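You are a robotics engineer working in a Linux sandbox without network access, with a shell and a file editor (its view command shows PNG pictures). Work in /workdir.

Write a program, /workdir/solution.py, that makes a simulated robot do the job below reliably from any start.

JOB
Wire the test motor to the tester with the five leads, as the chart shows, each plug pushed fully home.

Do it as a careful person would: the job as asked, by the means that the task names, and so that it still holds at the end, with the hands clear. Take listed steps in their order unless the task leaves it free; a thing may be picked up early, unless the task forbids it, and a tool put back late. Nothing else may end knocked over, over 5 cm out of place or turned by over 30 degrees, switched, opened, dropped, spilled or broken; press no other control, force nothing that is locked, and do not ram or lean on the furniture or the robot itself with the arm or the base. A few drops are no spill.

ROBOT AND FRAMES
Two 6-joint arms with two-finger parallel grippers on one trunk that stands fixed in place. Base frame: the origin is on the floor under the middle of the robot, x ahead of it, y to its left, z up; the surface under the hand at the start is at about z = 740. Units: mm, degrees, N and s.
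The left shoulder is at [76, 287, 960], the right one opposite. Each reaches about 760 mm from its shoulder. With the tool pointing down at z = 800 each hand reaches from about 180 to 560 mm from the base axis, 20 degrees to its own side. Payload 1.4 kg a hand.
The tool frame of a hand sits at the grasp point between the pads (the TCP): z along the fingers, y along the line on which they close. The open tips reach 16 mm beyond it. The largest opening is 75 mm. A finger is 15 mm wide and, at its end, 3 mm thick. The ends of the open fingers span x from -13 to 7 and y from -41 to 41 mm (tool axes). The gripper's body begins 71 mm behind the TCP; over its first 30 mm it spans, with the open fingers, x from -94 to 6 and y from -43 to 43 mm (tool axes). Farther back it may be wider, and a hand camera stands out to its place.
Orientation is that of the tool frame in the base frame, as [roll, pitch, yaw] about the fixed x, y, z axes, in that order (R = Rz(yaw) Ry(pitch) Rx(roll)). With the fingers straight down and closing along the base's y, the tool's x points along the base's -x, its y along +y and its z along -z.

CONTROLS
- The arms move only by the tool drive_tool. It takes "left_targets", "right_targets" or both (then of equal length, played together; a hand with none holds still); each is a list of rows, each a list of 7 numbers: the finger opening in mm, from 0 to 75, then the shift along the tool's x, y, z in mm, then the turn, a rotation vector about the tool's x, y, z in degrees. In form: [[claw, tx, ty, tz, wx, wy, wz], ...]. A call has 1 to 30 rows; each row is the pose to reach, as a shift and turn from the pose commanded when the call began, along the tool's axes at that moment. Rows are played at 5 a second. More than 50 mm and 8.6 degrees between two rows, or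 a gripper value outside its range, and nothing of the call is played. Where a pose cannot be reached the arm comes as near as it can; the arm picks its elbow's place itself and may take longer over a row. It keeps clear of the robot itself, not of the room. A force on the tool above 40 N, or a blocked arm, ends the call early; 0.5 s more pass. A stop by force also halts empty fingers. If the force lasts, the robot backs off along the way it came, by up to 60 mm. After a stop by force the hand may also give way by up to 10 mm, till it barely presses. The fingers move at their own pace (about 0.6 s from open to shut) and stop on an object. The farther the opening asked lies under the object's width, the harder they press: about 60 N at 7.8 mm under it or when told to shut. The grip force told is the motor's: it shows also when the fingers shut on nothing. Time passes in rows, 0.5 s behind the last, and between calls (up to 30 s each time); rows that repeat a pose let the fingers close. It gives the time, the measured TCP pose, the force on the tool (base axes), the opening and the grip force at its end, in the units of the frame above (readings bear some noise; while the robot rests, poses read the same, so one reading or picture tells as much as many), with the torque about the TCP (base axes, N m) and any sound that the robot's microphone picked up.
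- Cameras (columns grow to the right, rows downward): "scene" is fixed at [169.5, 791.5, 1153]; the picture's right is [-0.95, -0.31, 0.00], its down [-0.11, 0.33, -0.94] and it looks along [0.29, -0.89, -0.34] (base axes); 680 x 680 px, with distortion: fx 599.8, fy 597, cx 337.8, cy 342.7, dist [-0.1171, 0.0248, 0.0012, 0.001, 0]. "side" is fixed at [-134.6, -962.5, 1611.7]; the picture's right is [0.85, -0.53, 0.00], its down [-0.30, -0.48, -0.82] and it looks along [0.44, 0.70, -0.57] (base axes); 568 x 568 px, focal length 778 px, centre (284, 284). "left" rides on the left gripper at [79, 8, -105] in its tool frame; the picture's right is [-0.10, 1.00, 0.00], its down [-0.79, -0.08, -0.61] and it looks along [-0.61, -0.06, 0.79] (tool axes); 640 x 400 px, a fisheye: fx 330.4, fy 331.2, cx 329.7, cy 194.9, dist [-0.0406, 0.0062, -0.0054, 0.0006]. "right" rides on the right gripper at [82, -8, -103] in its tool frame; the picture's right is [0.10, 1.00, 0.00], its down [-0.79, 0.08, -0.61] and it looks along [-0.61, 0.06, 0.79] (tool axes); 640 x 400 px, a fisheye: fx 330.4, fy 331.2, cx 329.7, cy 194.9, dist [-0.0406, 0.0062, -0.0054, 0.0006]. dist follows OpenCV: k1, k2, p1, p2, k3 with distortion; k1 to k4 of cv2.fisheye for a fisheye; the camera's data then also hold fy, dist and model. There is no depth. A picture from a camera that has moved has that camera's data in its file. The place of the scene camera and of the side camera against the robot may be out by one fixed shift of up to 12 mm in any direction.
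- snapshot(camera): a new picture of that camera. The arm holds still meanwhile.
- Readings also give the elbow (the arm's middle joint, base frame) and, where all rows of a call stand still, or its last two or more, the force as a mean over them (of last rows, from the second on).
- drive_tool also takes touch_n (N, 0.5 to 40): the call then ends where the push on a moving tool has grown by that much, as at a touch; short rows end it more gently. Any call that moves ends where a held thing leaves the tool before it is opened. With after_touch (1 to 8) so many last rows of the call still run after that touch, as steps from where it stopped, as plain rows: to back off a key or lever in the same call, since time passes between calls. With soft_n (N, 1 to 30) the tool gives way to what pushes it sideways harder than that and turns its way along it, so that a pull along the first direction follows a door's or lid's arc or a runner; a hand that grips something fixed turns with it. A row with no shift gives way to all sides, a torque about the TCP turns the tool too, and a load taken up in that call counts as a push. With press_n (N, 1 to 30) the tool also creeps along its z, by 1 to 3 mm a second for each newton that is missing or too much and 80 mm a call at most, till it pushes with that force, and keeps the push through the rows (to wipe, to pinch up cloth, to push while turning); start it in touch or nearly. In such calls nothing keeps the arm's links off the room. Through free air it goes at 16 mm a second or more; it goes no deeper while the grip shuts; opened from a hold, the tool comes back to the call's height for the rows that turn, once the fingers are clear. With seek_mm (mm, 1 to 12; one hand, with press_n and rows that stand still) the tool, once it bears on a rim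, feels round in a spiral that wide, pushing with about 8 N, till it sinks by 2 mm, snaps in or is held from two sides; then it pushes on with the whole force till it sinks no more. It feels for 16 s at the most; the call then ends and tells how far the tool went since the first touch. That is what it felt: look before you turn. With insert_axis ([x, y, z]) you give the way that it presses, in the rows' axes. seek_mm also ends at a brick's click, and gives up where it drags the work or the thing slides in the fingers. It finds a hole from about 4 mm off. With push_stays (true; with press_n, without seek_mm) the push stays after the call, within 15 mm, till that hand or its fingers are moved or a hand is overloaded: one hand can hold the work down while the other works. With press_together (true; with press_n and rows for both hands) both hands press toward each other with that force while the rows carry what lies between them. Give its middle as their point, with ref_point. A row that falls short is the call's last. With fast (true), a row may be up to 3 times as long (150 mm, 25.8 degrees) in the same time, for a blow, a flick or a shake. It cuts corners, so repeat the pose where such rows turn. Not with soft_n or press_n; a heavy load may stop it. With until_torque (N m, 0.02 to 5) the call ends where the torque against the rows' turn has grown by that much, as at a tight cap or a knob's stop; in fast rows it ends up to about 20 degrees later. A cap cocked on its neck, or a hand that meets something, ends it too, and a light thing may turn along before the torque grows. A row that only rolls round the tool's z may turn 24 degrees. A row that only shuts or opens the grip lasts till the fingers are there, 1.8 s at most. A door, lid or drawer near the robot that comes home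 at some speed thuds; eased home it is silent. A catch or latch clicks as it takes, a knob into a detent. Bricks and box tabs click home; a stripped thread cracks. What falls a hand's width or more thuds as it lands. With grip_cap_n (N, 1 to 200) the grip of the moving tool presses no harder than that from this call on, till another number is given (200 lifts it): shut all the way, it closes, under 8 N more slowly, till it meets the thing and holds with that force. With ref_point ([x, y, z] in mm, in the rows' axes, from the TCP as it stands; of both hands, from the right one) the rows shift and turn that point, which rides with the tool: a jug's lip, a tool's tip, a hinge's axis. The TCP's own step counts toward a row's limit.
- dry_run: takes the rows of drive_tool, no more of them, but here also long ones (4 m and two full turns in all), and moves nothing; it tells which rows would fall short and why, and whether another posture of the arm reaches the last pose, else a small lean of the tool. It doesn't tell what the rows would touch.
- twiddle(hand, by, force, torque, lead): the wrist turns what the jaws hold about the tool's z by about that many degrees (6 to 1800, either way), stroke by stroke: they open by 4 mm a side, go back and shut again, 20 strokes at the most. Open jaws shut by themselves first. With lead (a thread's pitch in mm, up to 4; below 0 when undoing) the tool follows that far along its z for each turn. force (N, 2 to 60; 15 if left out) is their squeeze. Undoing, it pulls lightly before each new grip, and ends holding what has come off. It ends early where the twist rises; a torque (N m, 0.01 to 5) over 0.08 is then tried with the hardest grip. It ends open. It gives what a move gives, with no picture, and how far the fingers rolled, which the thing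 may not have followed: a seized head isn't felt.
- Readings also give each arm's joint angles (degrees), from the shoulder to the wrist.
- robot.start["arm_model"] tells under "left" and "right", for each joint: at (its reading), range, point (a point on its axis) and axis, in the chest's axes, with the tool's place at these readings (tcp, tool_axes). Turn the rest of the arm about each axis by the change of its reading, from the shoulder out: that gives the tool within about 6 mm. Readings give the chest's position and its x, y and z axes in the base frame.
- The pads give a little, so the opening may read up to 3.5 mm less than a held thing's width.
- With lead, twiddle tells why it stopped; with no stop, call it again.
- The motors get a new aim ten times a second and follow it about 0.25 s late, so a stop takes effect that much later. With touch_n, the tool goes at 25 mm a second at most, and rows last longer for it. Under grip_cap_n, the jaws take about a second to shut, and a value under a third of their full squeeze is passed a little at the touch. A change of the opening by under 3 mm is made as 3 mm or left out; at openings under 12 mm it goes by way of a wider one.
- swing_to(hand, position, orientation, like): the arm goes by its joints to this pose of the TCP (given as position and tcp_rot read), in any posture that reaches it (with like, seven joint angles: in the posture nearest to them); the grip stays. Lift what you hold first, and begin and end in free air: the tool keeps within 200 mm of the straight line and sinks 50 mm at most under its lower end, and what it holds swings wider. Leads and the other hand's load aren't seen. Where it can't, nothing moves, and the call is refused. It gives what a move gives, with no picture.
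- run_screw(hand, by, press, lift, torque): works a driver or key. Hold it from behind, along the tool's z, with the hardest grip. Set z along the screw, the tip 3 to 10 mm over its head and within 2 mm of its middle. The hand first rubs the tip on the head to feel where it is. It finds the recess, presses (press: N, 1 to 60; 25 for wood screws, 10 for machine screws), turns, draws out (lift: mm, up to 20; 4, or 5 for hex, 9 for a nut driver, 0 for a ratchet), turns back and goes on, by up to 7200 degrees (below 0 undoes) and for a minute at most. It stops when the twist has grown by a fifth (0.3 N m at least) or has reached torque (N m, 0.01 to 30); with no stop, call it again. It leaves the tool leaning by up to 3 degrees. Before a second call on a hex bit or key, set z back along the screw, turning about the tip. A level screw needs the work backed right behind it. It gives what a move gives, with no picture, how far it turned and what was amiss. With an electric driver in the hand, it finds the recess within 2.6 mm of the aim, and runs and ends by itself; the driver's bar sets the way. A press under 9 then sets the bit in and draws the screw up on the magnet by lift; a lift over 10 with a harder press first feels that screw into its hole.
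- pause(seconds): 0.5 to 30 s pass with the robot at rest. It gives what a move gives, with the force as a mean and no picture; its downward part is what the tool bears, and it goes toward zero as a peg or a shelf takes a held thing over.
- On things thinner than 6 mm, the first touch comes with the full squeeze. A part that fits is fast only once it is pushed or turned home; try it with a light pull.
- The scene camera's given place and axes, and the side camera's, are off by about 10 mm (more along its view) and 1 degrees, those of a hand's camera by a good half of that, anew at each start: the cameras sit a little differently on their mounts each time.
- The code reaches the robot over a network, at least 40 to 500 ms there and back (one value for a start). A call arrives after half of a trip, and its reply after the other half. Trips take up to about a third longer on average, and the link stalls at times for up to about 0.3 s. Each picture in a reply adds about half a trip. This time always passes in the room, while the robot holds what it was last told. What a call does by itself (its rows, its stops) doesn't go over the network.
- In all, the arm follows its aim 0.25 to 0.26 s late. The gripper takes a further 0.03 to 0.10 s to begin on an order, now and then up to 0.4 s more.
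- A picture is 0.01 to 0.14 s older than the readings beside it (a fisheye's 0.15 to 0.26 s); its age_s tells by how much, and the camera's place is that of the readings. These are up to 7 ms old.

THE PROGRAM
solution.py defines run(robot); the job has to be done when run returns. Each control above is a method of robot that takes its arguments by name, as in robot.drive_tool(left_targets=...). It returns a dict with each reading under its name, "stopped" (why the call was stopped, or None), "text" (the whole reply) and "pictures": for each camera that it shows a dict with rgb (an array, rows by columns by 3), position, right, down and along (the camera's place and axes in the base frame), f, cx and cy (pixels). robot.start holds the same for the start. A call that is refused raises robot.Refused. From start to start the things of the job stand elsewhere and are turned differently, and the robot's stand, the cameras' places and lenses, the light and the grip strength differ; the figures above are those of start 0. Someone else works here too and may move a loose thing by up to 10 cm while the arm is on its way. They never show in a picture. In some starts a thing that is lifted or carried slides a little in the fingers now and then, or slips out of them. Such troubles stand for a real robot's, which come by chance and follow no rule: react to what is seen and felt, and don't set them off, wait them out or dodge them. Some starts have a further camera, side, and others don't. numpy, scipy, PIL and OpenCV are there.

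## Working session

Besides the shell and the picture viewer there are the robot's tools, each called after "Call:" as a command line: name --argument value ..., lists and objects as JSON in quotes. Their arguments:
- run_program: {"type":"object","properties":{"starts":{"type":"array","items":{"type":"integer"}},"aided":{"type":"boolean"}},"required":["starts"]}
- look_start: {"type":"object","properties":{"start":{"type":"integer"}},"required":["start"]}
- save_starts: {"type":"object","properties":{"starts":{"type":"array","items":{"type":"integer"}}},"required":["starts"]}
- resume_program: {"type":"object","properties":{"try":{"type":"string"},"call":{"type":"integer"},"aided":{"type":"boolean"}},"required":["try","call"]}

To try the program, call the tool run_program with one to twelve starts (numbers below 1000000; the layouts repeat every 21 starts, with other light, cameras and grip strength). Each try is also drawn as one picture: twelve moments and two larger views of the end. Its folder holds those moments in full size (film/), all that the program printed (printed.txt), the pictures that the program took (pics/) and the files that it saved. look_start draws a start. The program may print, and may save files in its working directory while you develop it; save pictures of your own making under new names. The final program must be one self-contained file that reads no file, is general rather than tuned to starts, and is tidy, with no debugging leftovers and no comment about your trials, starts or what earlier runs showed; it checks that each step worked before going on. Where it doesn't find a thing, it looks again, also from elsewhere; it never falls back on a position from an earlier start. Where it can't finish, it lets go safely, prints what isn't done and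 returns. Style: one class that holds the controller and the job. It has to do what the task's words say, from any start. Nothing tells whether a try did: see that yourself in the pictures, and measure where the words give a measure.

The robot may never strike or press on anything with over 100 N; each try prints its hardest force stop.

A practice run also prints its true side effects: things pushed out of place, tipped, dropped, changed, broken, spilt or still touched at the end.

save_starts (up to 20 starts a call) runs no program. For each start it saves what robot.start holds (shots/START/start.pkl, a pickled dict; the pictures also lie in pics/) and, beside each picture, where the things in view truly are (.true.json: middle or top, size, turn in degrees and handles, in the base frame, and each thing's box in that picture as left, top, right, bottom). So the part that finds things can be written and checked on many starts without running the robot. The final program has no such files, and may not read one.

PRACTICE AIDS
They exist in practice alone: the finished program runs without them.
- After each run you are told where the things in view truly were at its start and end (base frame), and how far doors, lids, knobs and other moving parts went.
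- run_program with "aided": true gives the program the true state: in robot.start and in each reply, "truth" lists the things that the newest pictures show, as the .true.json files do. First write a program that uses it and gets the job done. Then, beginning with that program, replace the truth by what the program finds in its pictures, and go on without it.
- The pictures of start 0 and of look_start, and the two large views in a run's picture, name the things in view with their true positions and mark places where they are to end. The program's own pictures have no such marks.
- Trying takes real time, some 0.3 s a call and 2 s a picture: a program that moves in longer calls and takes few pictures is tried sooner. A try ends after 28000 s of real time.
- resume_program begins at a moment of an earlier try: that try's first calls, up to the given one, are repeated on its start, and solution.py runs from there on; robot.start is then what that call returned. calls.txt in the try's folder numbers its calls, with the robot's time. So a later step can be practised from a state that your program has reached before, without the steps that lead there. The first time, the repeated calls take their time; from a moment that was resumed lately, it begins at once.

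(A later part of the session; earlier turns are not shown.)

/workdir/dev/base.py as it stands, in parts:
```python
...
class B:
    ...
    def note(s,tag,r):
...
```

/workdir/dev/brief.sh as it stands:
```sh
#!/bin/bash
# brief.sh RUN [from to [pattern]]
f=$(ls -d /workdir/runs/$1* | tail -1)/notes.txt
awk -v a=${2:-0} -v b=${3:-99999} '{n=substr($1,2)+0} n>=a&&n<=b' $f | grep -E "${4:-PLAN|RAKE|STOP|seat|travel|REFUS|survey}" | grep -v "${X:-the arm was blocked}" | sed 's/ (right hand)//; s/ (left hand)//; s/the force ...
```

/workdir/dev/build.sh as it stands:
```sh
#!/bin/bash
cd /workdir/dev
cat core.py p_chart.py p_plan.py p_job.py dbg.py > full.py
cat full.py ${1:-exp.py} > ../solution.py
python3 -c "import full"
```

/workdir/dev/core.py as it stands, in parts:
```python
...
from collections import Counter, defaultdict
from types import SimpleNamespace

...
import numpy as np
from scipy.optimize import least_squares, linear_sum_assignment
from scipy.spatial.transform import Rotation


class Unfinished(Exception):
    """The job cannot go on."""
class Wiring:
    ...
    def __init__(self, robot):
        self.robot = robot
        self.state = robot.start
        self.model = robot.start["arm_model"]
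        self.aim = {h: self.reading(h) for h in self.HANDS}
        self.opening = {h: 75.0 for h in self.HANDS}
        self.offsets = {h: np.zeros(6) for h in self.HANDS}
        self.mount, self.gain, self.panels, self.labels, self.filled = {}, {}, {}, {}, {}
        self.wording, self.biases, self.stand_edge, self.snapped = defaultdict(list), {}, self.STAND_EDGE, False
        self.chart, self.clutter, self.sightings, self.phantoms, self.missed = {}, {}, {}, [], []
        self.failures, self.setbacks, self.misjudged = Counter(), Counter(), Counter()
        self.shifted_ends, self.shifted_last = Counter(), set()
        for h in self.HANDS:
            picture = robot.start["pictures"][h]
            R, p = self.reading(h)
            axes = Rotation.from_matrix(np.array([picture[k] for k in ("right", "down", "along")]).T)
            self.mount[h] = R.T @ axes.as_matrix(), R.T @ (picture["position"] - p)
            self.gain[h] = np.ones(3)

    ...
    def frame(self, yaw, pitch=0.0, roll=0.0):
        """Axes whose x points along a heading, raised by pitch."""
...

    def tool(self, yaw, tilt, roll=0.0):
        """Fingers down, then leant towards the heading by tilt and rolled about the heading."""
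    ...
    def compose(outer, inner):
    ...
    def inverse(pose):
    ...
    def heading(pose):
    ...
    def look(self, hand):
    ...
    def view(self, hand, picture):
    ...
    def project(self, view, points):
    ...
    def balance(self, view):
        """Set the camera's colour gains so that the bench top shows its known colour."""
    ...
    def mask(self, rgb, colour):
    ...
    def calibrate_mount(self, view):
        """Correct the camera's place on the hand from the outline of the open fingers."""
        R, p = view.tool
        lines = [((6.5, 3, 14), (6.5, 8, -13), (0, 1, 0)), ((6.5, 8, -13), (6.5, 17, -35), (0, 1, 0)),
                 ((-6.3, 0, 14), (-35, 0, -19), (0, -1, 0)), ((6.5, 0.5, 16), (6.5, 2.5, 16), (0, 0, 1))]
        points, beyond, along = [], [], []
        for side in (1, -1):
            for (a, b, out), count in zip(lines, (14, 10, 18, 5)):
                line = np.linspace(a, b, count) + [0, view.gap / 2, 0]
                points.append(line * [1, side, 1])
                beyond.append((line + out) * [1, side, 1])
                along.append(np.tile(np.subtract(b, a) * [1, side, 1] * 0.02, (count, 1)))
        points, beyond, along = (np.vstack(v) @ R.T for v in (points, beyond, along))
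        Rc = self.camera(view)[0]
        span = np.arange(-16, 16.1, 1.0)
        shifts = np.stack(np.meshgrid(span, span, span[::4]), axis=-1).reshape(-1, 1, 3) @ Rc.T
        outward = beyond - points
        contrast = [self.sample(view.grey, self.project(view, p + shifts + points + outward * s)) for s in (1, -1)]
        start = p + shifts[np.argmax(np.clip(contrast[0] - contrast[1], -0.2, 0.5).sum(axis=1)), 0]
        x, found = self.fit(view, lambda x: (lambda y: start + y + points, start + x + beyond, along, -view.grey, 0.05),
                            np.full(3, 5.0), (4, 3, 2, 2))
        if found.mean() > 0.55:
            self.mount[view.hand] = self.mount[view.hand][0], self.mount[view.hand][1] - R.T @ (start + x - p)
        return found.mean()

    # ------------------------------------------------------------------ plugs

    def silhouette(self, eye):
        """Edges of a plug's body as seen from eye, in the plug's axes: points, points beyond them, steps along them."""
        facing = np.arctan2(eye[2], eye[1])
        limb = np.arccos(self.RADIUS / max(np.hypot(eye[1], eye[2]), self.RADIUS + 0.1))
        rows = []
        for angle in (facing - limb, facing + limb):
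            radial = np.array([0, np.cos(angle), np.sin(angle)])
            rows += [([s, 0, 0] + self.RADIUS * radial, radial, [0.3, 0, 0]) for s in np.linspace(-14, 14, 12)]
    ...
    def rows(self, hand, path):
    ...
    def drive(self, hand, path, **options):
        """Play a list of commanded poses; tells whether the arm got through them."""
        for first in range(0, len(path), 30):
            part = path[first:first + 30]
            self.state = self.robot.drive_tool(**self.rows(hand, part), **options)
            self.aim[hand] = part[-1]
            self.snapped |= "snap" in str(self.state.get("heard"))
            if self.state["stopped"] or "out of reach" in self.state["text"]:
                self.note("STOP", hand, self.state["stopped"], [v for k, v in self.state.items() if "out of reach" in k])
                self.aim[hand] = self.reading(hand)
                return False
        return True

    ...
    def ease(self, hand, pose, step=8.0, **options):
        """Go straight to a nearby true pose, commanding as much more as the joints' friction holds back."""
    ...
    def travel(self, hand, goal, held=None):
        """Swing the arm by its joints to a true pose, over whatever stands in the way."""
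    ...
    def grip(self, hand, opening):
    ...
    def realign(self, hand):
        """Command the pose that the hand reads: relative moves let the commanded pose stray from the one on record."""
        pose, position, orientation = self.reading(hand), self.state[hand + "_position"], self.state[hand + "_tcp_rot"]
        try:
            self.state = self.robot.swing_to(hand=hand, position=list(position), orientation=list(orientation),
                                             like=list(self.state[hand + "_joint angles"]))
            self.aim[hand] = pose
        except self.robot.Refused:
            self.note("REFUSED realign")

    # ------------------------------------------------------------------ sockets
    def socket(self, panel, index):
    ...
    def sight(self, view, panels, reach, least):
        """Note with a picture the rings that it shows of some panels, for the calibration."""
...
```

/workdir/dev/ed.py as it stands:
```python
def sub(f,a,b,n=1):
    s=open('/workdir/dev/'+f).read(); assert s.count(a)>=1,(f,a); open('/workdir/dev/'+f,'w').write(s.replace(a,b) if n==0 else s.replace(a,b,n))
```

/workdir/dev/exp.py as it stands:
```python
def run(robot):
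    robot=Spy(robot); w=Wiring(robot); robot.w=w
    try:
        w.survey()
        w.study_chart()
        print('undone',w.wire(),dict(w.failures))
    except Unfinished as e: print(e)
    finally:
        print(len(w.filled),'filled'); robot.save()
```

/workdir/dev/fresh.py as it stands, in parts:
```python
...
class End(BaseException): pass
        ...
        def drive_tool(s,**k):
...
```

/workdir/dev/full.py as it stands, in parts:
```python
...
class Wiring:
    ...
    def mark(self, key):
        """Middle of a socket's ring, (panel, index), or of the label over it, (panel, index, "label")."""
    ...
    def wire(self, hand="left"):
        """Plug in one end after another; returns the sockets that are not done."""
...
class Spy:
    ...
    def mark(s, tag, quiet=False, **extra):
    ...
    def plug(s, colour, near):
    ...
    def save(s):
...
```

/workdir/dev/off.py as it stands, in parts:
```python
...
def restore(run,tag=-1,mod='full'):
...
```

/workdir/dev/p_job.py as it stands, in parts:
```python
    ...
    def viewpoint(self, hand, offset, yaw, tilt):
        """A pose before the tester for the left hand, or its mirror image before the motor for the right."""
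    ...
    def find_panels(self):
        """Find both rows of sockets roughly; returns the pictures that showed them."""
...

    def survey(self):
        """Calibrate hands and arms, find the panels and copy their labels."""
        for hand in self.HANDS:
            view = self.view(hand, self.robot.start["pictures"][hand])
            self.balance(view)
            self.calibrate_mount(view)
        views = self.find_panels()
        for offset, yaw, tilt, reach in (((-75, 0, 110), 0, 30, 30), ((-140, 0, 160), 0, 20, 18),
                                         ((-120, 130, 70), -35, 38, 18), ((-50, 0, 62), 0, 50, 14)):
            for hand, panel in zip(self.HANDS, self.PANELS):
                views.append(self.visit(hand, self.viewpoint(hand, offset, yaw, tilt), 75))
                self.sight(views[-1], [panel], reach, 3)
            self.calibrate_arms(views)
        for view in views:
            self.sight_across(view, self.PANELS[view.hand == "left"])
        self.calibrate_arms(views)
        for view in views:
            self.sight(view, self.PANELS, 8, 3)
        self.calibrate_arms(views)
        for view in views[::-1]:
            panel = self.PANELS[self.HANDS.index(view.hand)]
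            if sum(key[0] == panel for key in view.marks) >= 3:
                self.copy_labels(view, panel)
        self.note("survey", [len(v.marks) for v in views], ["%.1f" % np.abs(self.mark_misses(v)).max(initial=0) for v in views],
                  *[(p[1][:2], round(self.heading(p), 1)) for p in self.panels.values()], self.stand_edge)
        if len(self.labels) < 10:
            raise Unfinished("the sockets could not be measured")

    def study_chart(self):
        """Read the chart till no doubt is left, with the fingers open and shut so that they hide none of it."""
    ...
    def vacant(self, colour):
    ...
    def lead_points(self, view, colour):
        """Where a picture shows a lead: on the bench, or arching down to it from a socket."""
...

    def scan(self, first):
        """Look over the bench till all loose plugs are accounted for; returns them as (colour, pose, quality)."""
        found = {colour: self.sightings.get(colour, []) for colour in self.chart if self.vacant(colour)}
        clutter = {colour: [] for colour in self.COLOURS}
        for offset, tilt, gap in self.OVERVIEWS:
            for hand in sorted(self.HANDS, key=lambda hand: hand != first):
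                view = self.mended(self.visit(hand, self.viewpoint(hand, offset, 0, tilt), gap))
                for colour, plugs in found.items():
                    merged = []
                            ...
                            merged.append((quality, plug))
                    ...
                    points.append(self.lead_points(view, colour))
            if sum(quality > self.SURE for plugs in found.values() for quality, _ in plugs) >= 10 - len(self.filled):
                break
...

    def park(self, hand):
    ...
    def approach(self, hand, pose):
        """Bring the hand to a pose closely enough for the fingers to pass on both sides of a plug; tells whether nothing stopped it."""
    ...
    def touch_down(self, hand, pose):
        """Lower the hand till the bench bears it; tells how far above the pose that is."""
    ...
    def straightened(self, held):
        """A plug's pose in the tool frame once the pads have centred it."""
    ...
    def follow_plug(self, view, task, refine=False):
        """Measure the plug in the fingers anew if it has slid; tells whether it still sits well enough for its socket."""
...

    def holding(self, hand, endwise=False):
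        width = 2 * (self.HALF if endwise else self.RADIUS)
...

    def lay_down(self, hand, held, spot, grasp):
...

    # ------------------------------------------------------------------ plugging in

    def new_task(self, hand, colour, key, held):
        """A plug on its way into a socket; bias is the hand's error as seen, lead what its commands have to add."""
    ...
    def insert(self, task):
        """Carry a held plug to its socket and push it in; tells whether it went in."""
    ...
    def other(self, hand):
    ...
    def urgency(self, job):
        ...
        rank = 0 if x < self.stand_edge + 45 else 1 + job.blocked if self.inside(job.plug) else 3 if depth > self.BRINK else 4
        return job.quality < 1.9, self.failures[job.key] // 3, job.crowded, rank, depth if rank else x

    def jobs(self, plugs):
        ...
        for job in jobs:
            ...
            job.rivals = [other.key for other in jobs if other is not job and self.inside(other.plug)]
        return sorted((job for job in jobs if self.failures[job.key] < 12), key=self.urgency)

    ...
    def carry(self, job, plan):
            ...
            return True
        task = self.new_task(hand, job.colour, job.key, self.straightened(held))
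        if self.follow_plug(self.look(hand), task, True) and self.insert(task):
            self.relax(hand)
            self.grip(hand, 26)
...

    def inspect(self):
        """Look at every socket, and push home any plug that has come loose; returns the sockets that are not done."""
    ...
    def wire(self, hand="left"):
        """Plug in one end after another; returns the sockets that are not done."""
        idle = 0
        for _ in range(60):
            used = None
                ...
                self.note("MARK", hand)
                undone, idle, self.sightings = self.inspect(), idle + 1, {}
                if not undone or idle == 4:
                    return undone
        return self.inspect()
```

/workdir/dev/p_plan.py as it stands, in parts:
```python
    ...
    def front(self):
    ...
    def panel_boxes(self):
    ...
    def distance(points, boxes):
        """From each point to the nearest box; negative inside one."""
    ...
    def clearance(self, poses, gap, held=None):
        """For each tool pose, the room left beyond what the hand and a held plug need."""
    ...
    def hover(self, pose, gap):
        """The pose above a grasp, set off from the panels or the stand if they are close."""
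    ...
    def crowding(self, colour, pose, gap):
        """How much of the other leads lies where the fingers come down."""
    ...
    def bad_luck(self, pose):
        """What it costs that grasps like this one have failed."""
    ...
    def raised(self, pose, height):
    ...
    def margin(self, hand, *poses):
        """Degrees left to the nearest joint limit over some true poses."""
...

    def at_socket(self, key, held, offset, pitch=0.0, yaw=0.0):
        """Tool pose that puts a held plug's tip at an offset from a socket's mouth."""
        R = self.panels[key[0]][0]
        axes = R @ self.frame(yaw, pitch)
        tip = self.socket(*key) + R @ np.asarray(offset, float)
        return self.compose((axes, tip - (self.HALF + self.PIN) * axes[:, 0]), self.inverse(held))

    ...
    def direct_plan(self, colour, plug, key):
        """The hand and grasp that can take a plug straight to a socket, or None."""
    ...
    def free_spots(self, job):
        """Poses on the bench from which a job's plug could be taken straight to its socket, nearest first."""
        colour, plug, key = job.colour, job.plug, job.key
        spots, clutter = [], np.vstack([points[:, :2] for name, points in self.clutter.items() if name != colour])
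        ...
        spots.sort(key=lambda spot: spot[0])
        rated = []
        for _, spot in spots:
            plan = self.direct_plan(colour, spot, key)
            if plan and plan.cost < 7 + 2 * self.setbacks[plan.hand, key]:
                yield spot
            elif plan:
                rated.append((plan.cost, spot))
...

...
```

View /workdir/view/a.png

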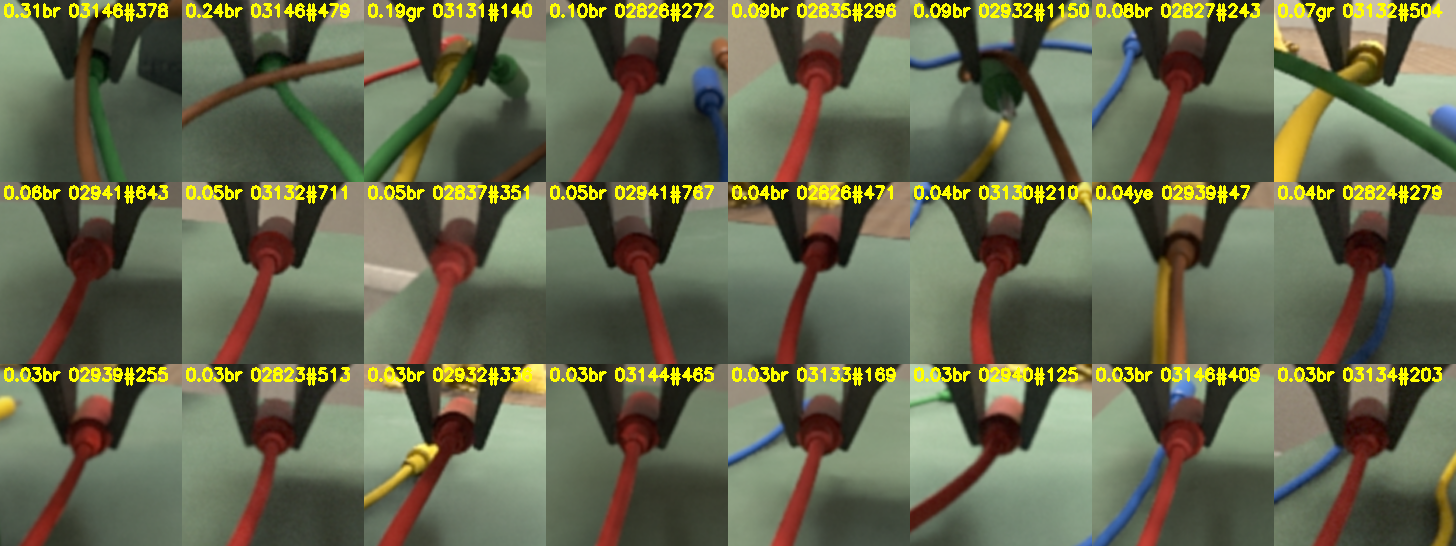

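```bash
cd /workdir/dev
cat > e1.py <<'E'
from ed import sub
sub('core.py','''        self.shifted_ends, self.shifted_last = Counter(), set()
''','''        self.shifted_ends, self.shifted_last, self.deferred, self.rounds = Counter(), set(), set(), 1
''')
sub('core.py','''from scipy.optimize import least_squares, linear_sum_assignment
''','''from scipy.optimize import least_squares, linear_sum_assignment
from scipy.sparse.csgraph import dijkstra
from scipy.spatial.distance import cdist
''')
sub('p_plan.py','''        """Poses on the bench from which a job's plug could be taken straight to its socket, nearest first."""
''','''        """Poses on the bench, nearest first, from which a job's plug could be taken straight to its socket
        even if its cable springs back."""
''')
sub('p_plan.py','''        rated = []
        for _, spot in spots:
            plan = self.direct_plan(colour, spot, key)
            if plan and plan.cost < 7 + 2 * self.setbacks[plan.hand, key]:
                yield spot
''','''        rated, spring = [], self.frame(np.sign(self.heading(plug)) * min(10 + 12 * self.shifted_ends[key], 40))
        for _, spot in spots:
            plan = self.direct_plan(colour, spot, key)
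            if plan and plan.cost < 7 + 2 * self.setbacks[plan.hand, key] and self.direct_plan(colour, (spot[0] @ spring, spot[1]), key):
                yield spot
''')
sub('p_job.py','''    def holding(self, hand, endwise=False):''','''    def snagged(self, view, task):
        """Whether another lead that still has a loose end came up with the held plug."""
        R, p = self.compose(view.tool, task.held)
        rear = np.array([[along, radius * np.cos(angle), radius * np.sin(angle)] for angle in np.radians(range(0, 360, 20))
                         for along, radius in ((-8, self.RADIUS), (-self.HALF, self.RADIUS), (-27, 4))])
        area = np.zeros(view.grey.shape, np.uint8)
        cv2.fillConvexPoly(area, cv2.convexHull(self.project(view, rear @ R.T + p).round().astype(np.int32)), 1)
        return any(cv2.morphologyEx(self.mask(view.rgb, colour), cv2.MORPH_OPEN, np.ones((5, 5)))[area > 0].mean() > 0.14
                   for colour in self.chart if colour != task.colour and self.vacant(colour))

    def holding(self, hand, endwise=False):''')
sub('p_job.py','''        task = self.new_task(hand, job.colour, job.key, self.straightened(held))
        if self.follow_plug(self.look(hand), task, True) and self.insert(task):
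''','''        task, view = self.new_task(hand, job.colour, job.key, self.straightened(held)), self.look(hand)
        if job.key not in self.deferred and self.snagged(view, task):
            self.note("SNAGGED")
            self.deferred.add(job.key)
            self.lay_down(hand, held, job.plug, grasp)
        elif self.follow_plug(view, task, True) and self.insert(task):
''')
sub('p_job.py','''        return job.quality < 1.9, self.failures[job.key] // 3, job.crowded, rank, depth if rank else x
''','''        return job.quality < 1.9, self.failures[job.key] // 3, job.key in self.deferred, job.crowded, rank, depth if rank else x
''')
sub('p_job.py','''self.failures[job.key] < 12)''','''self.failures[job.key] < 5 * self.rounds)''')
sub('p_job.py','''    def scan(self, first):
        """Look over the bench till all loose plugs are accounted for; returns them as (colour, pose, quality)."""''',
'''    def scan(self, first, thorough=False):
        """Look over the bench till all loose plugs are accounted for; returns them as (colour, pose, quality)."""''')
sub('p_job.py','''for quality, _ in plugs) >= 10 - len(self.filled):''','''for quality, _ in plugs) >= 10 - len(self.filled) + thorough:''')
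sub('p_job.py','''    # ------------------------------------------------------------------ plugging in
''','''    def cable_holds(self, colour, anchor):
        """Where a lead can be pinched on the bench, nearest its loose end first, as (pose, length of cable up to it); and that end."""
        points = self.clutter[colour]
        points = points[(np.abs(points[:, 2] - self.TABLE - 3) < 3) & (self.distance(points, self.panel_boxes()) > 0)]
        steps = cdist(*[np.vstack([anchor, points])[:, :2]] * 2)
        lengths = dijkstra(steps * (steps < np.where(np.arange(len(steps)) > 0, 30, 150)[:, None]), indices=0)[1:]
        lengths = np.where(lengths < 540, lengths, 0)
        holds = []
        for index in np.argsort(-lengths)[::5]:
            near = points[steps[index + 1, 1:] < 16, :2]
            spread, axes = np.linalg.eigh(np.cov(near.T)) if len(near) > 8 else ((1, 0), None)
            if 100 < lengths[index] < lengths.max() - 50 and spread[1] > 2.5 * spread[0]:
                yaw = np.degrees(np.arctan2(axes[1, 1], axes[0, 1]))
                for R in (self.tool(yaw, 15), self.tool(yaw + 180, 15)):
                    pose = R, np.r_[near.mean(axis=0), self.TABLE] - R @ [-4.5, 0, 16]
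                    cost = 0.4 * self.crowding(colour, pose, 24) + 3 * self.bad_luck(pose) - 0.1 * lengths[index]
                    holds += [(cost, pose, lengths[index])] * int(self.clearance([pose], 24)[0] > 8)
        return [hold[1:] for hold in sorted(holds, key=lambda hold: hold[0])], points[np.argmax(lengths)] if holds else None

    def tug_plan(self, colour):
        """The hand, and the poses between which it can drag a lead's loose end into the open without straining the other end."""
        seated = [self.socket(*key) - [45, 0, 0] for key in self.chart[colour] if key in self.filled]
        anchor = seated[0] if seated else self.clutter[colour].mean(axis=0)
        holds, end = self.cable_holds(colour, anchor) if len(self.clutter[colour]) else ([], None)
        for ((R, p), length), hand in itertools.product(holds, self.HANDS):
            if self.margin(hand, (R, p), self.hover((R, p), 24)) > 6:
                places = np.array([[x, y, p[2] + 12] for x in np.arange(self.front() - 190, self.front() - 80, 25)
                                   for y in np.arange(self.socket("motor", 4)[1], self.socket("tester", 0)[1], 25)])
                pull = np.linalg.norm(places - end, axis=1) - np.linalg.norm(p - end)
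                slack = length - np.linalg.norm((places - anchor)[:, :2], axis=1) if seated else 0 * pull
                for index in np.argsort(np.abs(pull - 140) + 0.3 * places[:, 0]):
                    goal = R, places[index]
                    if pull[index] > 60 and slack[index] >= 0 and self.clearance([goal], 24)[0] > 8 and self.margin(hand, goal) > 4:
                        return hand, (R, p), goal
        return None

    def tug(self, colour):
        """Draw a plug that cannot be seen or taken into the open by its cable, held so lightly that it slides if it is caught."""
        plan = self.tug_plan(colour)
        self.note("TUG", colour, plan and (plan[0], plan[1][1], self.heading(plan[1]), plan[2][1]))
        if not plan:
            return
        hand, pose, goal = plan
        self.missed.append(pose)
        self.park(self.other(hand))
        self.opening[hand] = 24
        self.travel(hand, self.hover(pose, 24))
        self.realign(hand)
        offsets = (self.lead_points(self.look(hand), colour) - pose[1]) @ pose[0]
        aside = offsets[(np.abs(offsets[:, 0]) < 12) & (np.abs(offsets[:, 1]) < 22), 1]
        if len(aside) and self.approach(hand, self.raised((pose[0], pose[1] + np.median(aside) * pose[0][:, 1]), 12)):
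            self.touch_down(hand, (pose[0], np.r_[self.pose(hand)[1][:2], pose[1][2]]))
            self.opening[hand] = 0
            self.drive(hand, [self.aim[hand]] * 8, grip_cap_n=5)
            self.note("pinch", self.state[hand + "_finger_gap"], self.state[hand + "_grip_force"], np.median(aside))
            self.ease(hand, self.raised(self.pose(hand), 12))
            self.ease(hand, goal, 12)
            self.note("pinch", self.state[hand + "_finger_gap"], self.state[hand + "_grip_force"])
            self.opening[hand] = 24
            self.drive(hand, [self.aim[hand]] * 3, grip_cap_n=200)
        self.ease(hand, self.raised(self.pose(hand), self.HOVER))

    # ------------------------------------------------------------------ plugging in
''')
sub('p_job.py','''        idle = 0
        for _ in range(60):''','''        for _ in range(70):''')
sub('p_job.py','''                undone, idle, self.sightings = self.inspect(), idle + 1, {}
                if not undone or idle == 4:
                    return undone
''','''                undone, self.rounds = self.inspect(), self.rounds + 1
                if not undone or self.rounds > 5:
                    return undone
                for colour in filter(self.vacant, self.chart):
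                    self.scan(hand, thorough=True)
                    self.tug(colour)
                self.sightings = {}
''')
E
python3 e1.py && ./build.sh; cat e_push.py; grep -n MARK ../runs/031_start31/notes.txt | tail -12 | tr '\n' ' '; W=100 ./brief.sh 031_start31 500 9999 'PLAN|scan|MARK' | head -30; head -3 ../runs/031_start31/calls.txt | cut -c1-150
```

```text
def ff(w,task,offset,force,pitch=0,yaw=0):
    hand=task.hand; push=force*w.panels[task.key[0]][0][:,0]
    turns=w.aim_turns(task,offset,pitch,yaw)
    (R,_),J=w.chain(hand,w.joints(hand)+turns)
    lever=R@(task.held[1]+31*task.held[0][:,0])
    tq=np.degrees(J[:3]).T@push+J[3:].T@np.cross(lever,push)
    return w.moved(hand,turns+task.drag*(force>0)+tq/w.STIFFNESS)
def rep(w,task,tag):
    w.look(task.hand); r=w.state
    print(tag,'t',r['time_s'],'tip',w.tip(task),r.get('heard'),(r['stopped'] or '')[:50],'F',r[task.hand+'_wrist_force'],w.describe(task.colour,w.compose(w.shifted(w.pose(task.hand),task.bias),task.held)))
def run(robot):
    robot=Spy(robot); d,e=pickle.load(open('/workdir/cks/021_49.pkl','rb'))
    w=Wiring.__new__(Wiring); w.__dict__.update(d); w.robot=robot; robot.w=w; robot.n=49; w.sightings=[]
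    task=e['task']; o=e['offset'].copy(); o[0]=18; h=task.hand
    rep(w,task,'start')
    for f,hold,pitch in ((18,3,0),(22,3,0),(22,3,2),(22,3,-2),(26,3,0)):
        up=[x for x in (5,9,13,17,21,25) if x<f]
        path=[ff(w,task,o,x,pitch) for x in up+[f]*hold]
        if f==18: path=path[2:]
        ok=w.drive(h,path); rep(w,task,'hold %d %d'%(f,pitch))
        if ok: w.drive(h,[ff(w,task,o,x,pitch) for x in up[::-1]+[0,0]]); rep(w,task,'down')
        if w.snapped: break
    w.grip(h,26); rep(w,task,'open')
217:#563 MARK right 223:#578 MARK right 225:#582 MARK right 237:#619 MARK right 241:#627 MARK right 243:#635 MARK right 254:#671 MARK right 260:#691 MARK right 262:#699 MARK right 273:#735 MARK right 277:#747 MARK right 279:#767 MARK right #521 MARK right
#525 scan 2 red 2.70 (333 177 746 y79 p0.1) T(343 184 747 t90) green 2.15 (472 -117 746 y-160 p0.2) 
#525 PLAN red (tester 3) right {0 41 0 0 -8.7 0 23 7.3 21.2} None False
#563 MARK right
#567 scan 2 green 2.27 (461 -105 746 y-56 p0) T(478 -97 746 t90)
#567 PLAN green (tester 2) right {155 15 -24 -5 0 0 30.4 44.2 0.5} (([ 396. -103. 746.5]) (-25.89615
#578 MARK right
#582 scan 2 green 2.27 (462 -105 746 y-48 p-0.3) T(478 -97 746 t90)
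#582 MARK right
#619 MARK right
#623 scan 2 green 2.31 (459 -105 746 y-53 p-0.2) T(478 -97 746 t90)
#623 PLAN green (tester 2) right {155 15 -24 -5 0 0 30.4 56.9 0.5} (([ 396. -103.5 746.5]) (-53.0778
#627 MARK right
#635 scan 4 green 2.18 (462 -104 746 y-55 p0) T(478 -97 746 t90)
#635 MARK right
#671 MARK right
#679 scan 4 green 2.12 (461 -104 746 y-55 p-0) T(478 -97 746 t90)
#679 PLAN green (tester 2) right {155 15 -24 -5 0 0 30.4 67.9 0.4} (([ 296. -202.4 746.5]) (-55.3154
#691 MARK right
#699 scan 4 green 2.10 (462 -104 746 y-53 p-0.1) T(478 -98 746 t90)
#699 MARK right
#735 MARK right
#743 scan 4 green 2.11 (461 -105 746 y-54 p-0.1) T(478 -98 746 t90)
#743 PLAN green (tester 2) right {155 15 -24 -5 0 0 30.4 75.5 0.3} (([ 296. -203.2 746.5]) (-53.6319
#747 MARK right
#767 scan 10 green 2.35 (465 -103 747 y-52 p0) T(478 -98 746 t90)
#767 MARK right
1 3.2 s drive_tool
2 3.3 s snapshot
3 6.2 s drive_tool
```

```bash
cd /workdir/dev; cat > e_tug.py <<'E'
def run(robot):
    robot=Spy(robot); w,extra=robot.restore('031_start31',563); w.deferred=set(); w.rounds=2
    try:
        robot.mark('',hand='right',quiet=True)
        w.scan('right',thorough=True); pickle.dump(w.clutter,open('clutter.pkl','wb'))
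        w.tug('green'); w.sightings={}
        print('undone',w.wire('right'),dict(w.failures))
    finally:
        robot.save()
E
./build.sh e_tug.py
cat > t44.py <<'E'
from off import *
import time
w,extra=restore('031_start31',767); w.robot=None
t=time.time(); print(len(w.clutter['green'])); p=w.tug_plan('green'); print(time.time()-t, p and (p[0],p[1][1],w.heading(p[1]),p[2][1]))
seated=[w.socket(*k)-[45,0,0] for k in w.chart['green'] if k in w.filled]
h,end=w.cable_holds('green',seated[0]); print(end,[(a[1].round(),round(b)) for a,b in h[:8]])
im=np.zeros((400,900,3),np.uint8)
for c,col in dict(brown=(40,80,150),red=(0,0,255),yellow=(0,255,255),blue=(255,80,0),green=(0,255,0)).items():
    for q in w.clutter[c]: cv2.circle(im,(int(350-q[1]),int(550-q[0])),1+(q[2]>748),col,-1)
cv2.imwrite('/workdir/view/a.png',im)
E
python3 t44.py
```

```text
1009
0.3079216480255127 ('right', array([314. , -98. , 754.3]), np.float64(-135.0), array([ 301. , -334.6,  766.3]))
[ 476. -128.  744.] [(array([326., -86., 754.]), 332), (array([314., -98., 754.]), 332), (array([ 326., -116.,  754.]), 323), (array([ 322., -117.,  754.]), 319), (array([ 330., -116.,  754.]), 310), (array([ 314., -121.,  754.]), 310), (array([ 286., -130.,  754.]), 291), (array([ 271., -159.,  754.]), 257)]
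```

View /workdir/view/a.png

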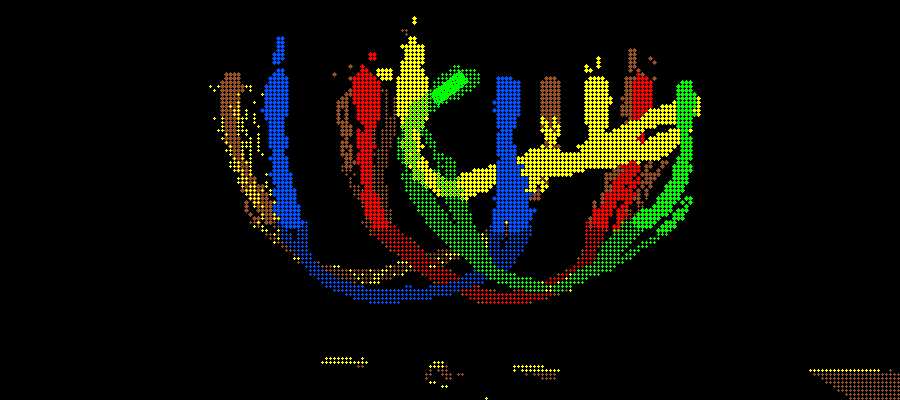

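```bash
cd /workdir/dev; python3 -c "
from ed import sub
sub('p_job.py','steps[index + 1, 1:] < 16','steps[index + 1, 1:] < 24')"; ./build.sh e_tug.py; python3 t44.py | cut -c1-200
```

```text
1009
0.24209046363830566 ('right', array([322.2, -94.9, 754.3]), np.float64(-137.68753223697823), array([ 301. , -334.6,  766.3]))
[ 476. -128.  744.] [(array([322., -95., 754.]), 339), (array([328., -89., 754.]), 332), (array([335., -84., 754.]), 339), (array([332., -86., 754.]), 352), (array([327., -91., 754.]), 328), (array([ 
```

Call:
resume_program --try "031_start31" --call 563 --aided true

```text
start 31: the program ran to its end; ended at 1189 s after 113 calls; force stops 0; side effects: none; picture: runs/032_start31/film.png
truly, at the start (base frame, mm): brown lead middle [447.0, 34.0, 742.0]; brown plug middle [440.0, 302.0, 746.0], turned -172.0 degrees; brown plug middle [431.0, -230.0, 746.0], turned -5.0 degrees; blue lead middle [238.0, -126.0, 742.0]; blue plug middle [232.0, 148.0, 746.0], turned -13.0 degrees; blue plug middle [244.0, -400.0, 746.0], turned -162.0 degrees; green lead middle [414.0, -94.0, 743.0]; green plug middle [434.0, 177.0, 746.0], turned -20.0 degrees; green plug middle [389.0, -366.0, 746.0], turned -5.0 degrees; red lead middle [326.0, 8.0, 742.0]; red plug middle [352.0, 280.0, 746.0], turned -50.0 degrees; red plug middle [300.0, -265.0, 746.0], turned -149.0 degrees; yellow lead middle [428.0, -37.0, 745.0]; yellow plug middle [389.0, 230.0, 746.0], turned -168.0 degrees; yellow plug middle [454.0, -308.0, 746.0], turned 11.0 degrees
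truly, at the end (base frame, mm): brown lead middle [347.0, -31.0, 758.0]; brown plug middle [469.0, 125.0, 785.0], turned 89.0 degrees; brown plug middle [469.0, -192.0, 785.0], turned 90.0 degrees; blue lead middle [364.0, -96.0, 760.0]; blue plug middle [468.0, 80.0, 785.0], turned 107.0 degrees; blue plug middle [469.0, -147.0, 785.0], turned -22.0 degrees; green lead middle [363.0, -158.0, 765.0]; green plug middle [469.0, 35.0, 785.0], turned -90.0 degrees; green plug middle [469.0, -327.0, 785.0], turned -91.0 degrees; red lead middle [339.0, -144.0, 759.0]; red plug middle [469.0, -10.0, 785.0], turned 89.0 degrees; red plug middle [469.0, -282.0, 785.0], turned 89.0 degrees; yellow lead middle [414.0, -206.0, 765.0]; yellow plug middle [469.0, -55.0, 785.0], turned -97.0 degrees; yellow plug middle [469.0, -237.0, 785.0], turned 91.0 degrees; yellow t-shirt middle [475.0, -736.0, 775.0], its own corners (two of the hem, then the upper outer ends) [[480.0, -656.0, 742.0], [498.0, -731.0, 741.0], [377.0, -753.0, 741.0], [548.0, -676.0, 743.0]], the middle of its top edge [423.0, -828.0, 742.0], 17% lying open
undone [] {('motor', 1): 1, ('motor', 2): 0, ('tester', 2): 4, ('motor', 3): 0}
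```

```bash
cd /workdir/dev; W=140 ./brief.sh 032_start31 0 650 '.' | head -20; python3 track.py 032_start31 green; python3 zoom.py 032_start31 3 0.7 640 400 320 200 565 592 600
```

```text
#587 scan 12 green 2.62 (465 -102 747 y-53 p0.1) T(478 -97 746 t90)
#587 TUG green (right ([322.3 -95.4 754.3]) (-138.35185348268774) ([ 301. -334.6 766.3]))
#593 down 4.5 [-1.9 -2.1 4.1 -0.5 0.1 -0.2] [-0.2 -0.2 2.9]
#594 pinch 2.7 21.6 -2.8
#596 pinch 2.7 21.1
#598 MARK right
#602 scan 2 green 2.54 (436 -131 747 y8 p0.1) T(456 -124 746 t90)
#602 PLAN green (tester 2) left {0 41 0 -5 0 0 23 18.2 0.1} (([ 396. -101.6 746.5]) (8.044218593946363)) False
#606 spot 0.63 0.77 48 (443 -132 746 y7 p0.4) T(456 -124 746 t90) 0
#608 down 4.5 [-3.1 -0.7 16. 0.2 0.2 -0.4] [-3.2 0.7 5.5]
#609 MARK left
#613 scan 2 green 2.55 (431 -122 747 y11 p0.1) T(451 -115 747 t90)
#613 PLAN green (tester 2) right {0 41 0 0 -8.7 0 23 3.3 7.5} None False
#617 spot 0.67 0.88 47 (439 -120 745 y9 p1.1) T(451 -115 747 t90) 0
#621 down -1.5 [ 0.2 -0.1 0.3 0.1 -0.1 0.1] [-3.6 -1.9 4.9]
#625 down 1.5 [ 0.6 1.1 1.8 0.2 -0.3 0.1] [-0.9 -1.2 3.6]
#626 gap 11.6 [9.2 0. 4.8] [ 0. -0.2]
#628 held 0.62 0.62 [5.8 0.1 5.1] [ 0.9 -0.2]
#631 sight 4 False tip [-20.2 2.1 10.9] bias [ 1. -1.2 0.3 -0.3 0.2 0. ] (421 30 796 y-0 p-0.2) T(431 36 796 t90)
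#633 sight 5 True tip [-3.9 -0.1 -0.4] bias [ 0.3 -0.6 1.2 -0.2 0.3 0.3] (437 28 785 y-0 p-0.4) T(448 35 785 t90)
#564 l[ 352 -187 759] #564 p[478 -97 746] #564 p[ 469 -327 785] #596 l[ 348 -283 770] #596 p[ 444 -133 748] #598 l[ 334 -269 759] #598 p[ 456 -124 746] #598 p[ 469 -327 785] #627 p[ 427 -117 771] #629 l[ 349 -161 769] #629 p[431 36 796] #632 p[448 35 785] #632 p[ 469 -327 785] #635 p[463 35 785] #636 l[ 363 -158 765]
```

View /workdir/view/a.png

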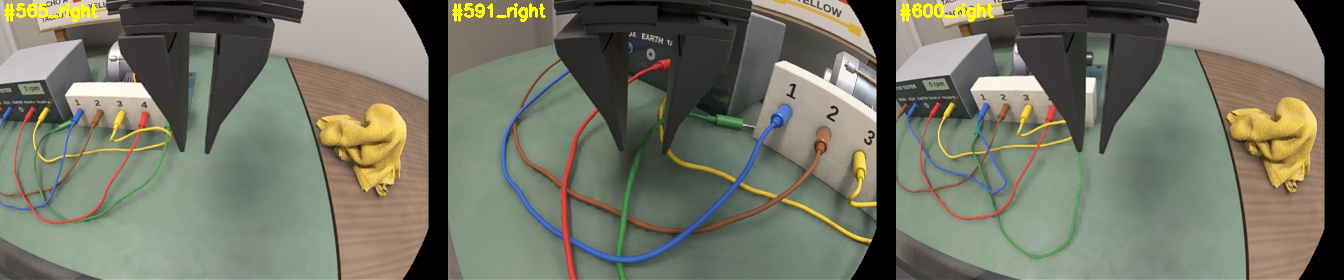

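```bash
cd /workdir/dev; for d in ../runs/031_* ../runs/029_*; do grep -h ' survey ' $d/notes.txt | cut -c1-120; done | head -20; cat ed.py
```

```text
#20 survey [10 10 10 10 10 10 5 9 8 8] [0.2 0.1 0.1 0.3 0.4 0.2 0.2 0.2 0.2 0.2] (([530.8 138.2]) (0.6)) (([ 533.3 -133.
#20 survey [10 10 10 10 10 10 9 9 10 8] [0.2 0.2 0.2 0.3 0.3 0.3 0.3 1.2 0.5 0.3] (([525.5 135.2]) (-0.3)) (([ 524.1 -13
#20 survey [10 10 10 10 10 10 9 9 9 8] [0.2 0.2 0.2 0.3 0.2 0.3 0.2 0.2 0.3 0.2] (([470.3 27.4]) (-0.8)) (([ 466. -244.6
#20 survey [10 10 10 10 10 10 9 9 10 8] [0.2 0.2 0.2 0.2 0.3 0.2 1.1 0.3 0.2 0.2] (([422.9 -26. ]) (-1.3)) (([ 416.1 -29
#20 survey [10 10 10 10 10 10 9 9 9 8] [0.2 0.2 0.3 0.3 0.1 0.3 0.7 0.4 0.5 0.3] (([517.1 -25.3]) (-0.8)) (([ 512.9 -297
#20 survey [10 10 10 10 10 10 9 8 9 8] [0.1 0.2 0.1 0.5 0.2 0.3 0.8 0.2 0.4 0.3] (([522.9 84.5]) (0.3)) (([ 523.7 -187.6
#20 survey [10 10 10 10 10 10 8 9 10 8] [0.1 0.1 0.2 0.3 0.2 0.3 0.4 0.4 0.2 0.3] (([481. 87.5]) (0.5)) (([ 483.2 -184.5
#20 survey [10 10 10 10 10 10 9 9 9 8] [0.1 0.1 0.1 0.3 0.2 0.4 0.2 0.4 0.2 0.2] (([470.1 188.7]) (0.5)) (([472.2 -83.1]
#20 survey [10 10 10 9 10 10 9 10 9 8] [0.2 0.2 0.2 0.3 0.2 0.3 0.4 1.0 0.4 0.2] (([532. 99.2]) (1.9)) (([ 540.8 -172.5]
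#20 survey [10 10 10 10 10 10 9 9 10 8] [0.3 0.1 0.1 0.3 0.2 0.3 0.3 0.1 0.2 0.3] (([520.6 83.9]) (0.1)) (([ 520.8 -187.
#20 survey [9 10 10 10 10 10 9 9 9 8] [0.2 0.4 0.4 0.6 0.5 0.7 0.4 0.9 0.5 0.5] (([435.1 -6.8]) (1.0)) (([ 439.5 -279.4]
#20 survey [10 10 10 10 10 10 9 9 10 8] [0.3 0.3 0.2 0.2 0.4 0.1 0.2 1.5 0.2 0.4] (([493.5 62.3]) (-2.7)) (([ 480.2 -209
#20 survey [10 10 10 10 10 10 9 9 10 8] [0.3 0.2 0.3 0.3 0.3 0.3 0.2 0.2 0.4 0.3] (([524.4 40.3]) (0.3)) (([ 525.4 -231.
#20 survey [10 10 10 10 10 10 9 9 10 8] [0.2 0.2 0.1 0.3 0.3 0.3 0.9 1.0 0.3 0.2] (([539.7 121.7]) (-1.3)) (([ 533.3 -15
#20 survey [5 5 5 5 5 5 4 5 5 5] [0.1 0.1 0.1 0.2 0.2 0.3 0.2 0.4 0.2 0.3] (([437.3 -11.9]) (0.5)) (([ 415.6 -288.2]) (0
#20 survey [10 10 10 10 10 10 9 9 9 8] [0.1 0.2 0.2 0.3 0.2 0.3 0.6 0.5 0.4 0.3] (([517. -25.]) (-0.7)) (([ 512.9 -297.1
#20 survey [10 10 10 10 10 10 9 9 9 8] [0.1 0.2 0.1 0.5 0.3 0.3 1.1 0.4 0.2 0.4] (([531.3 89.3]) (0.8)) (([ 534.6 -182.8
#20 survey [10 10 10 10 10 10 9 10 10 8] [0.2 0.2 0.2 0.4 0.1 0.3 0.2 0.8 0.5 0.2] (([469.8 137.1]) (0.2)) (([ 470.8 -13
#20 survey [10 10 10 9 10 10 9 10 9 8] [0.1 0.2 0.2 0.4 0.2 0.3 0.4 1.3 0.4 0.2] (([531.6 99.4]) (1.9)) (([ 540.7 -172.3
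#20 survey [9 10 10 10 10 10 9 9 9 8] [0.2 0.4 0.4 0.6 0.5 0.7 0.4 0.8 0.4 0.4] (([435.1 -7.2]) (0.9)) (([ 439.3 -279.7]
def sub(f,a,b,n=1):
    s=open('/workdir/dev/'+f).read(); assert s.count(a)>=1,(f,a); open('/workdir/dev/'+f,'w').write(s.replace(a,b) if n==0 else s.replace(a,b,n))
```

```bash
cd /workdir/dev; cat > e2.py <<'E'
from ed import sub
sub('p_job.py','''    def survey(self):
        """Calibrate hands and arms, find the panels and copy their labels."""
        for hand in self.HANDS:
            view = self.view(hand, self.robot.start["pictures"][hand])
            self.balance(view)
            self.calibrate_mount(view)
        views = self.find_panels()
''','''    def measure_panels(self, aside):
        """Find the panels, calibrate the arms on their rings and copy their labels; aside shifts the viewpoints."""
        self.panels, self.labels, self.wording = {}, {}, defaultdict(list)
        views = self.find_panels()
''')
sub('p_job.py','''self.viewpoint(hand, offset, yaw, tilt), 75))
                self.sight(''','''self.viewpoint(hand, np.add(offset, [0, aside, 0]), yaw, tilt), 75))
                self.sight(''')
sub('p_job.py','''        if len(self.labels) < 10:
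            raise Unfinished("the sockets could not be measured")
''','''
    def survey(self):
        """Calibrate the hands' cameras, then measure the panels till all ten sockets and labels are known."""
        for hand in self.HANDS:
            view = self.view(hand, self.robot.start["pictures"][hand])
            self.balance(view)
            self.calibrate_mount(view)
        for aside in (0, 30, -30):
            self.measure_panels(aside)
            if len(self.labels) == 10:
                return
            for hand in self.HANDS:
                self.park(hand)
        raise Unfinished("the sockets could not be measured")
''')
sub('core.py','''        return found.mean()

    # ------------------------------------------------------------------ plugs''','''
    # ------------------------------------------------------------------ plugs''')
sub('p_plan.py','''    def at_socket(self, key, held, offset, pitch=0.0, yaw=0.0):''','''    def at_socket(self, key, held, offset):''')
sub('p_plan.py','''        axes = R @ self.frame(yaw, pitch)
        tip = self.socket(*key) + R @ np.asarray(offset, float)
        return self.compose((axes, tip - (self.HALF + self.PIN) * axes[:, 0]), self.inverse(held))''',
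'''        middle = self.socket(*key) + R @ np.subtract(offset, [self.HALF + self.PIN, 0, 0])
        return self.compose((R, middle), self.inverse(held))''')
sub('core.py','''            self.state = self.robot.drive_tool(**self.rows(hand, part), **options)
''','''            try:
                self.state = self.robot.drive_tool(**self.rows(hand, part), **options)
            except self.robot.Refused:
                self.note("REFUSED drive")
                return False
''')
sub('core.py','''        try:
            self.state = self.robot.swing_to(''','''        with suppress(self.robot.Refused):
            self.state = self.robot.swing_to(''')
sub('core.py','''        except self.robot.Refused:
            self.note("REFUSED realign")
''','')
sub('core.py','''from types import''','''from contextlib import suppress
from types import''')
s=open('p_job.py').read()
s+='''
    def leave(self, hand):
        """Set down whatever a hand still holds, and take it clear of the work."""
        if self.panels and self.state[hand + "_finger_gap"] > self.opening[hand] + 3:
            R, p = self.pose(hand)
            self.travel(hand, (R, np.array([min(p[0], self.front() - 80), p[1], self.TABLE + 18])))
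            self.grip(hand, 44)
        self.park(hand)

    def perform(self):
        """Do the job, and say what is left undone."""
        try:
            self.survey()
            self.study_chart()
            for panel, index in self.wire():
                print(f"Not done: socket {index + 1} from the left on the {panel} has no plug fully home.")
        except Unfinished as trouble:
            print(f"Not done: no lead is plugged in, as {trouble}.")
        finally:
            for hand in self.HANDS:
                self.leave(hand)
'''
open('p_job.py','w').write(s)
open('exp.py','w').write('''def run(robot):
    robot=Spy(robot); w=Wiring(robot); robot.w=w
    try: w.perform()
    finally:
        print(len(w.filled),'filled',{k[0][0]+str(k[1]):v for k,v in w.failures.items() if v},'rounds',w.rounds); robot.save()
''')
E
python3 e2.py; cat > final.py <<'E'
"""Concatenate the parts without the debugging notes -> /workdir/final_solution.py"""
import ast
src=''.join(open('/workdir/dev/'+f).read() for f in ('core.py','p_chart.py','p_plan.py','p_job.py'))
drop=set()
for n in ast.walk(ast.parse(src)):
    if isinstance(n,ast.Expr) and isinstance(n.value,ast.Call) and getattr(n.value.func,'attr','')=='note': drop|=set(range(n.lineno,n.end_lineno+1))
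out=''.join(l for i,l in enumerate(src.splitlines(True),1) if i not in drop)+'\n\ndef run(robot):\n    Wiring(robot).perform()\n'
compile(out,'x','exec'); assert 'note(' not in out and 'describe' not in out
open('/workdir/final_solution.py','w').write(out)
L=out.splitlines(); print(len(L),'lines; longest',max(map(len,L)),'over 130:',sum(len(l)>130 for l in L), 'over 120:',sum(len(l)>120 for l in L))
E
python3 final.py; ./build.sh; python3 -m pyflakes ../final_solution.py 2>&1 | head
```

```text
1592 lines; longest 146 over 130: 14 over 120: 60
python3.13: No module named pyflakes
```

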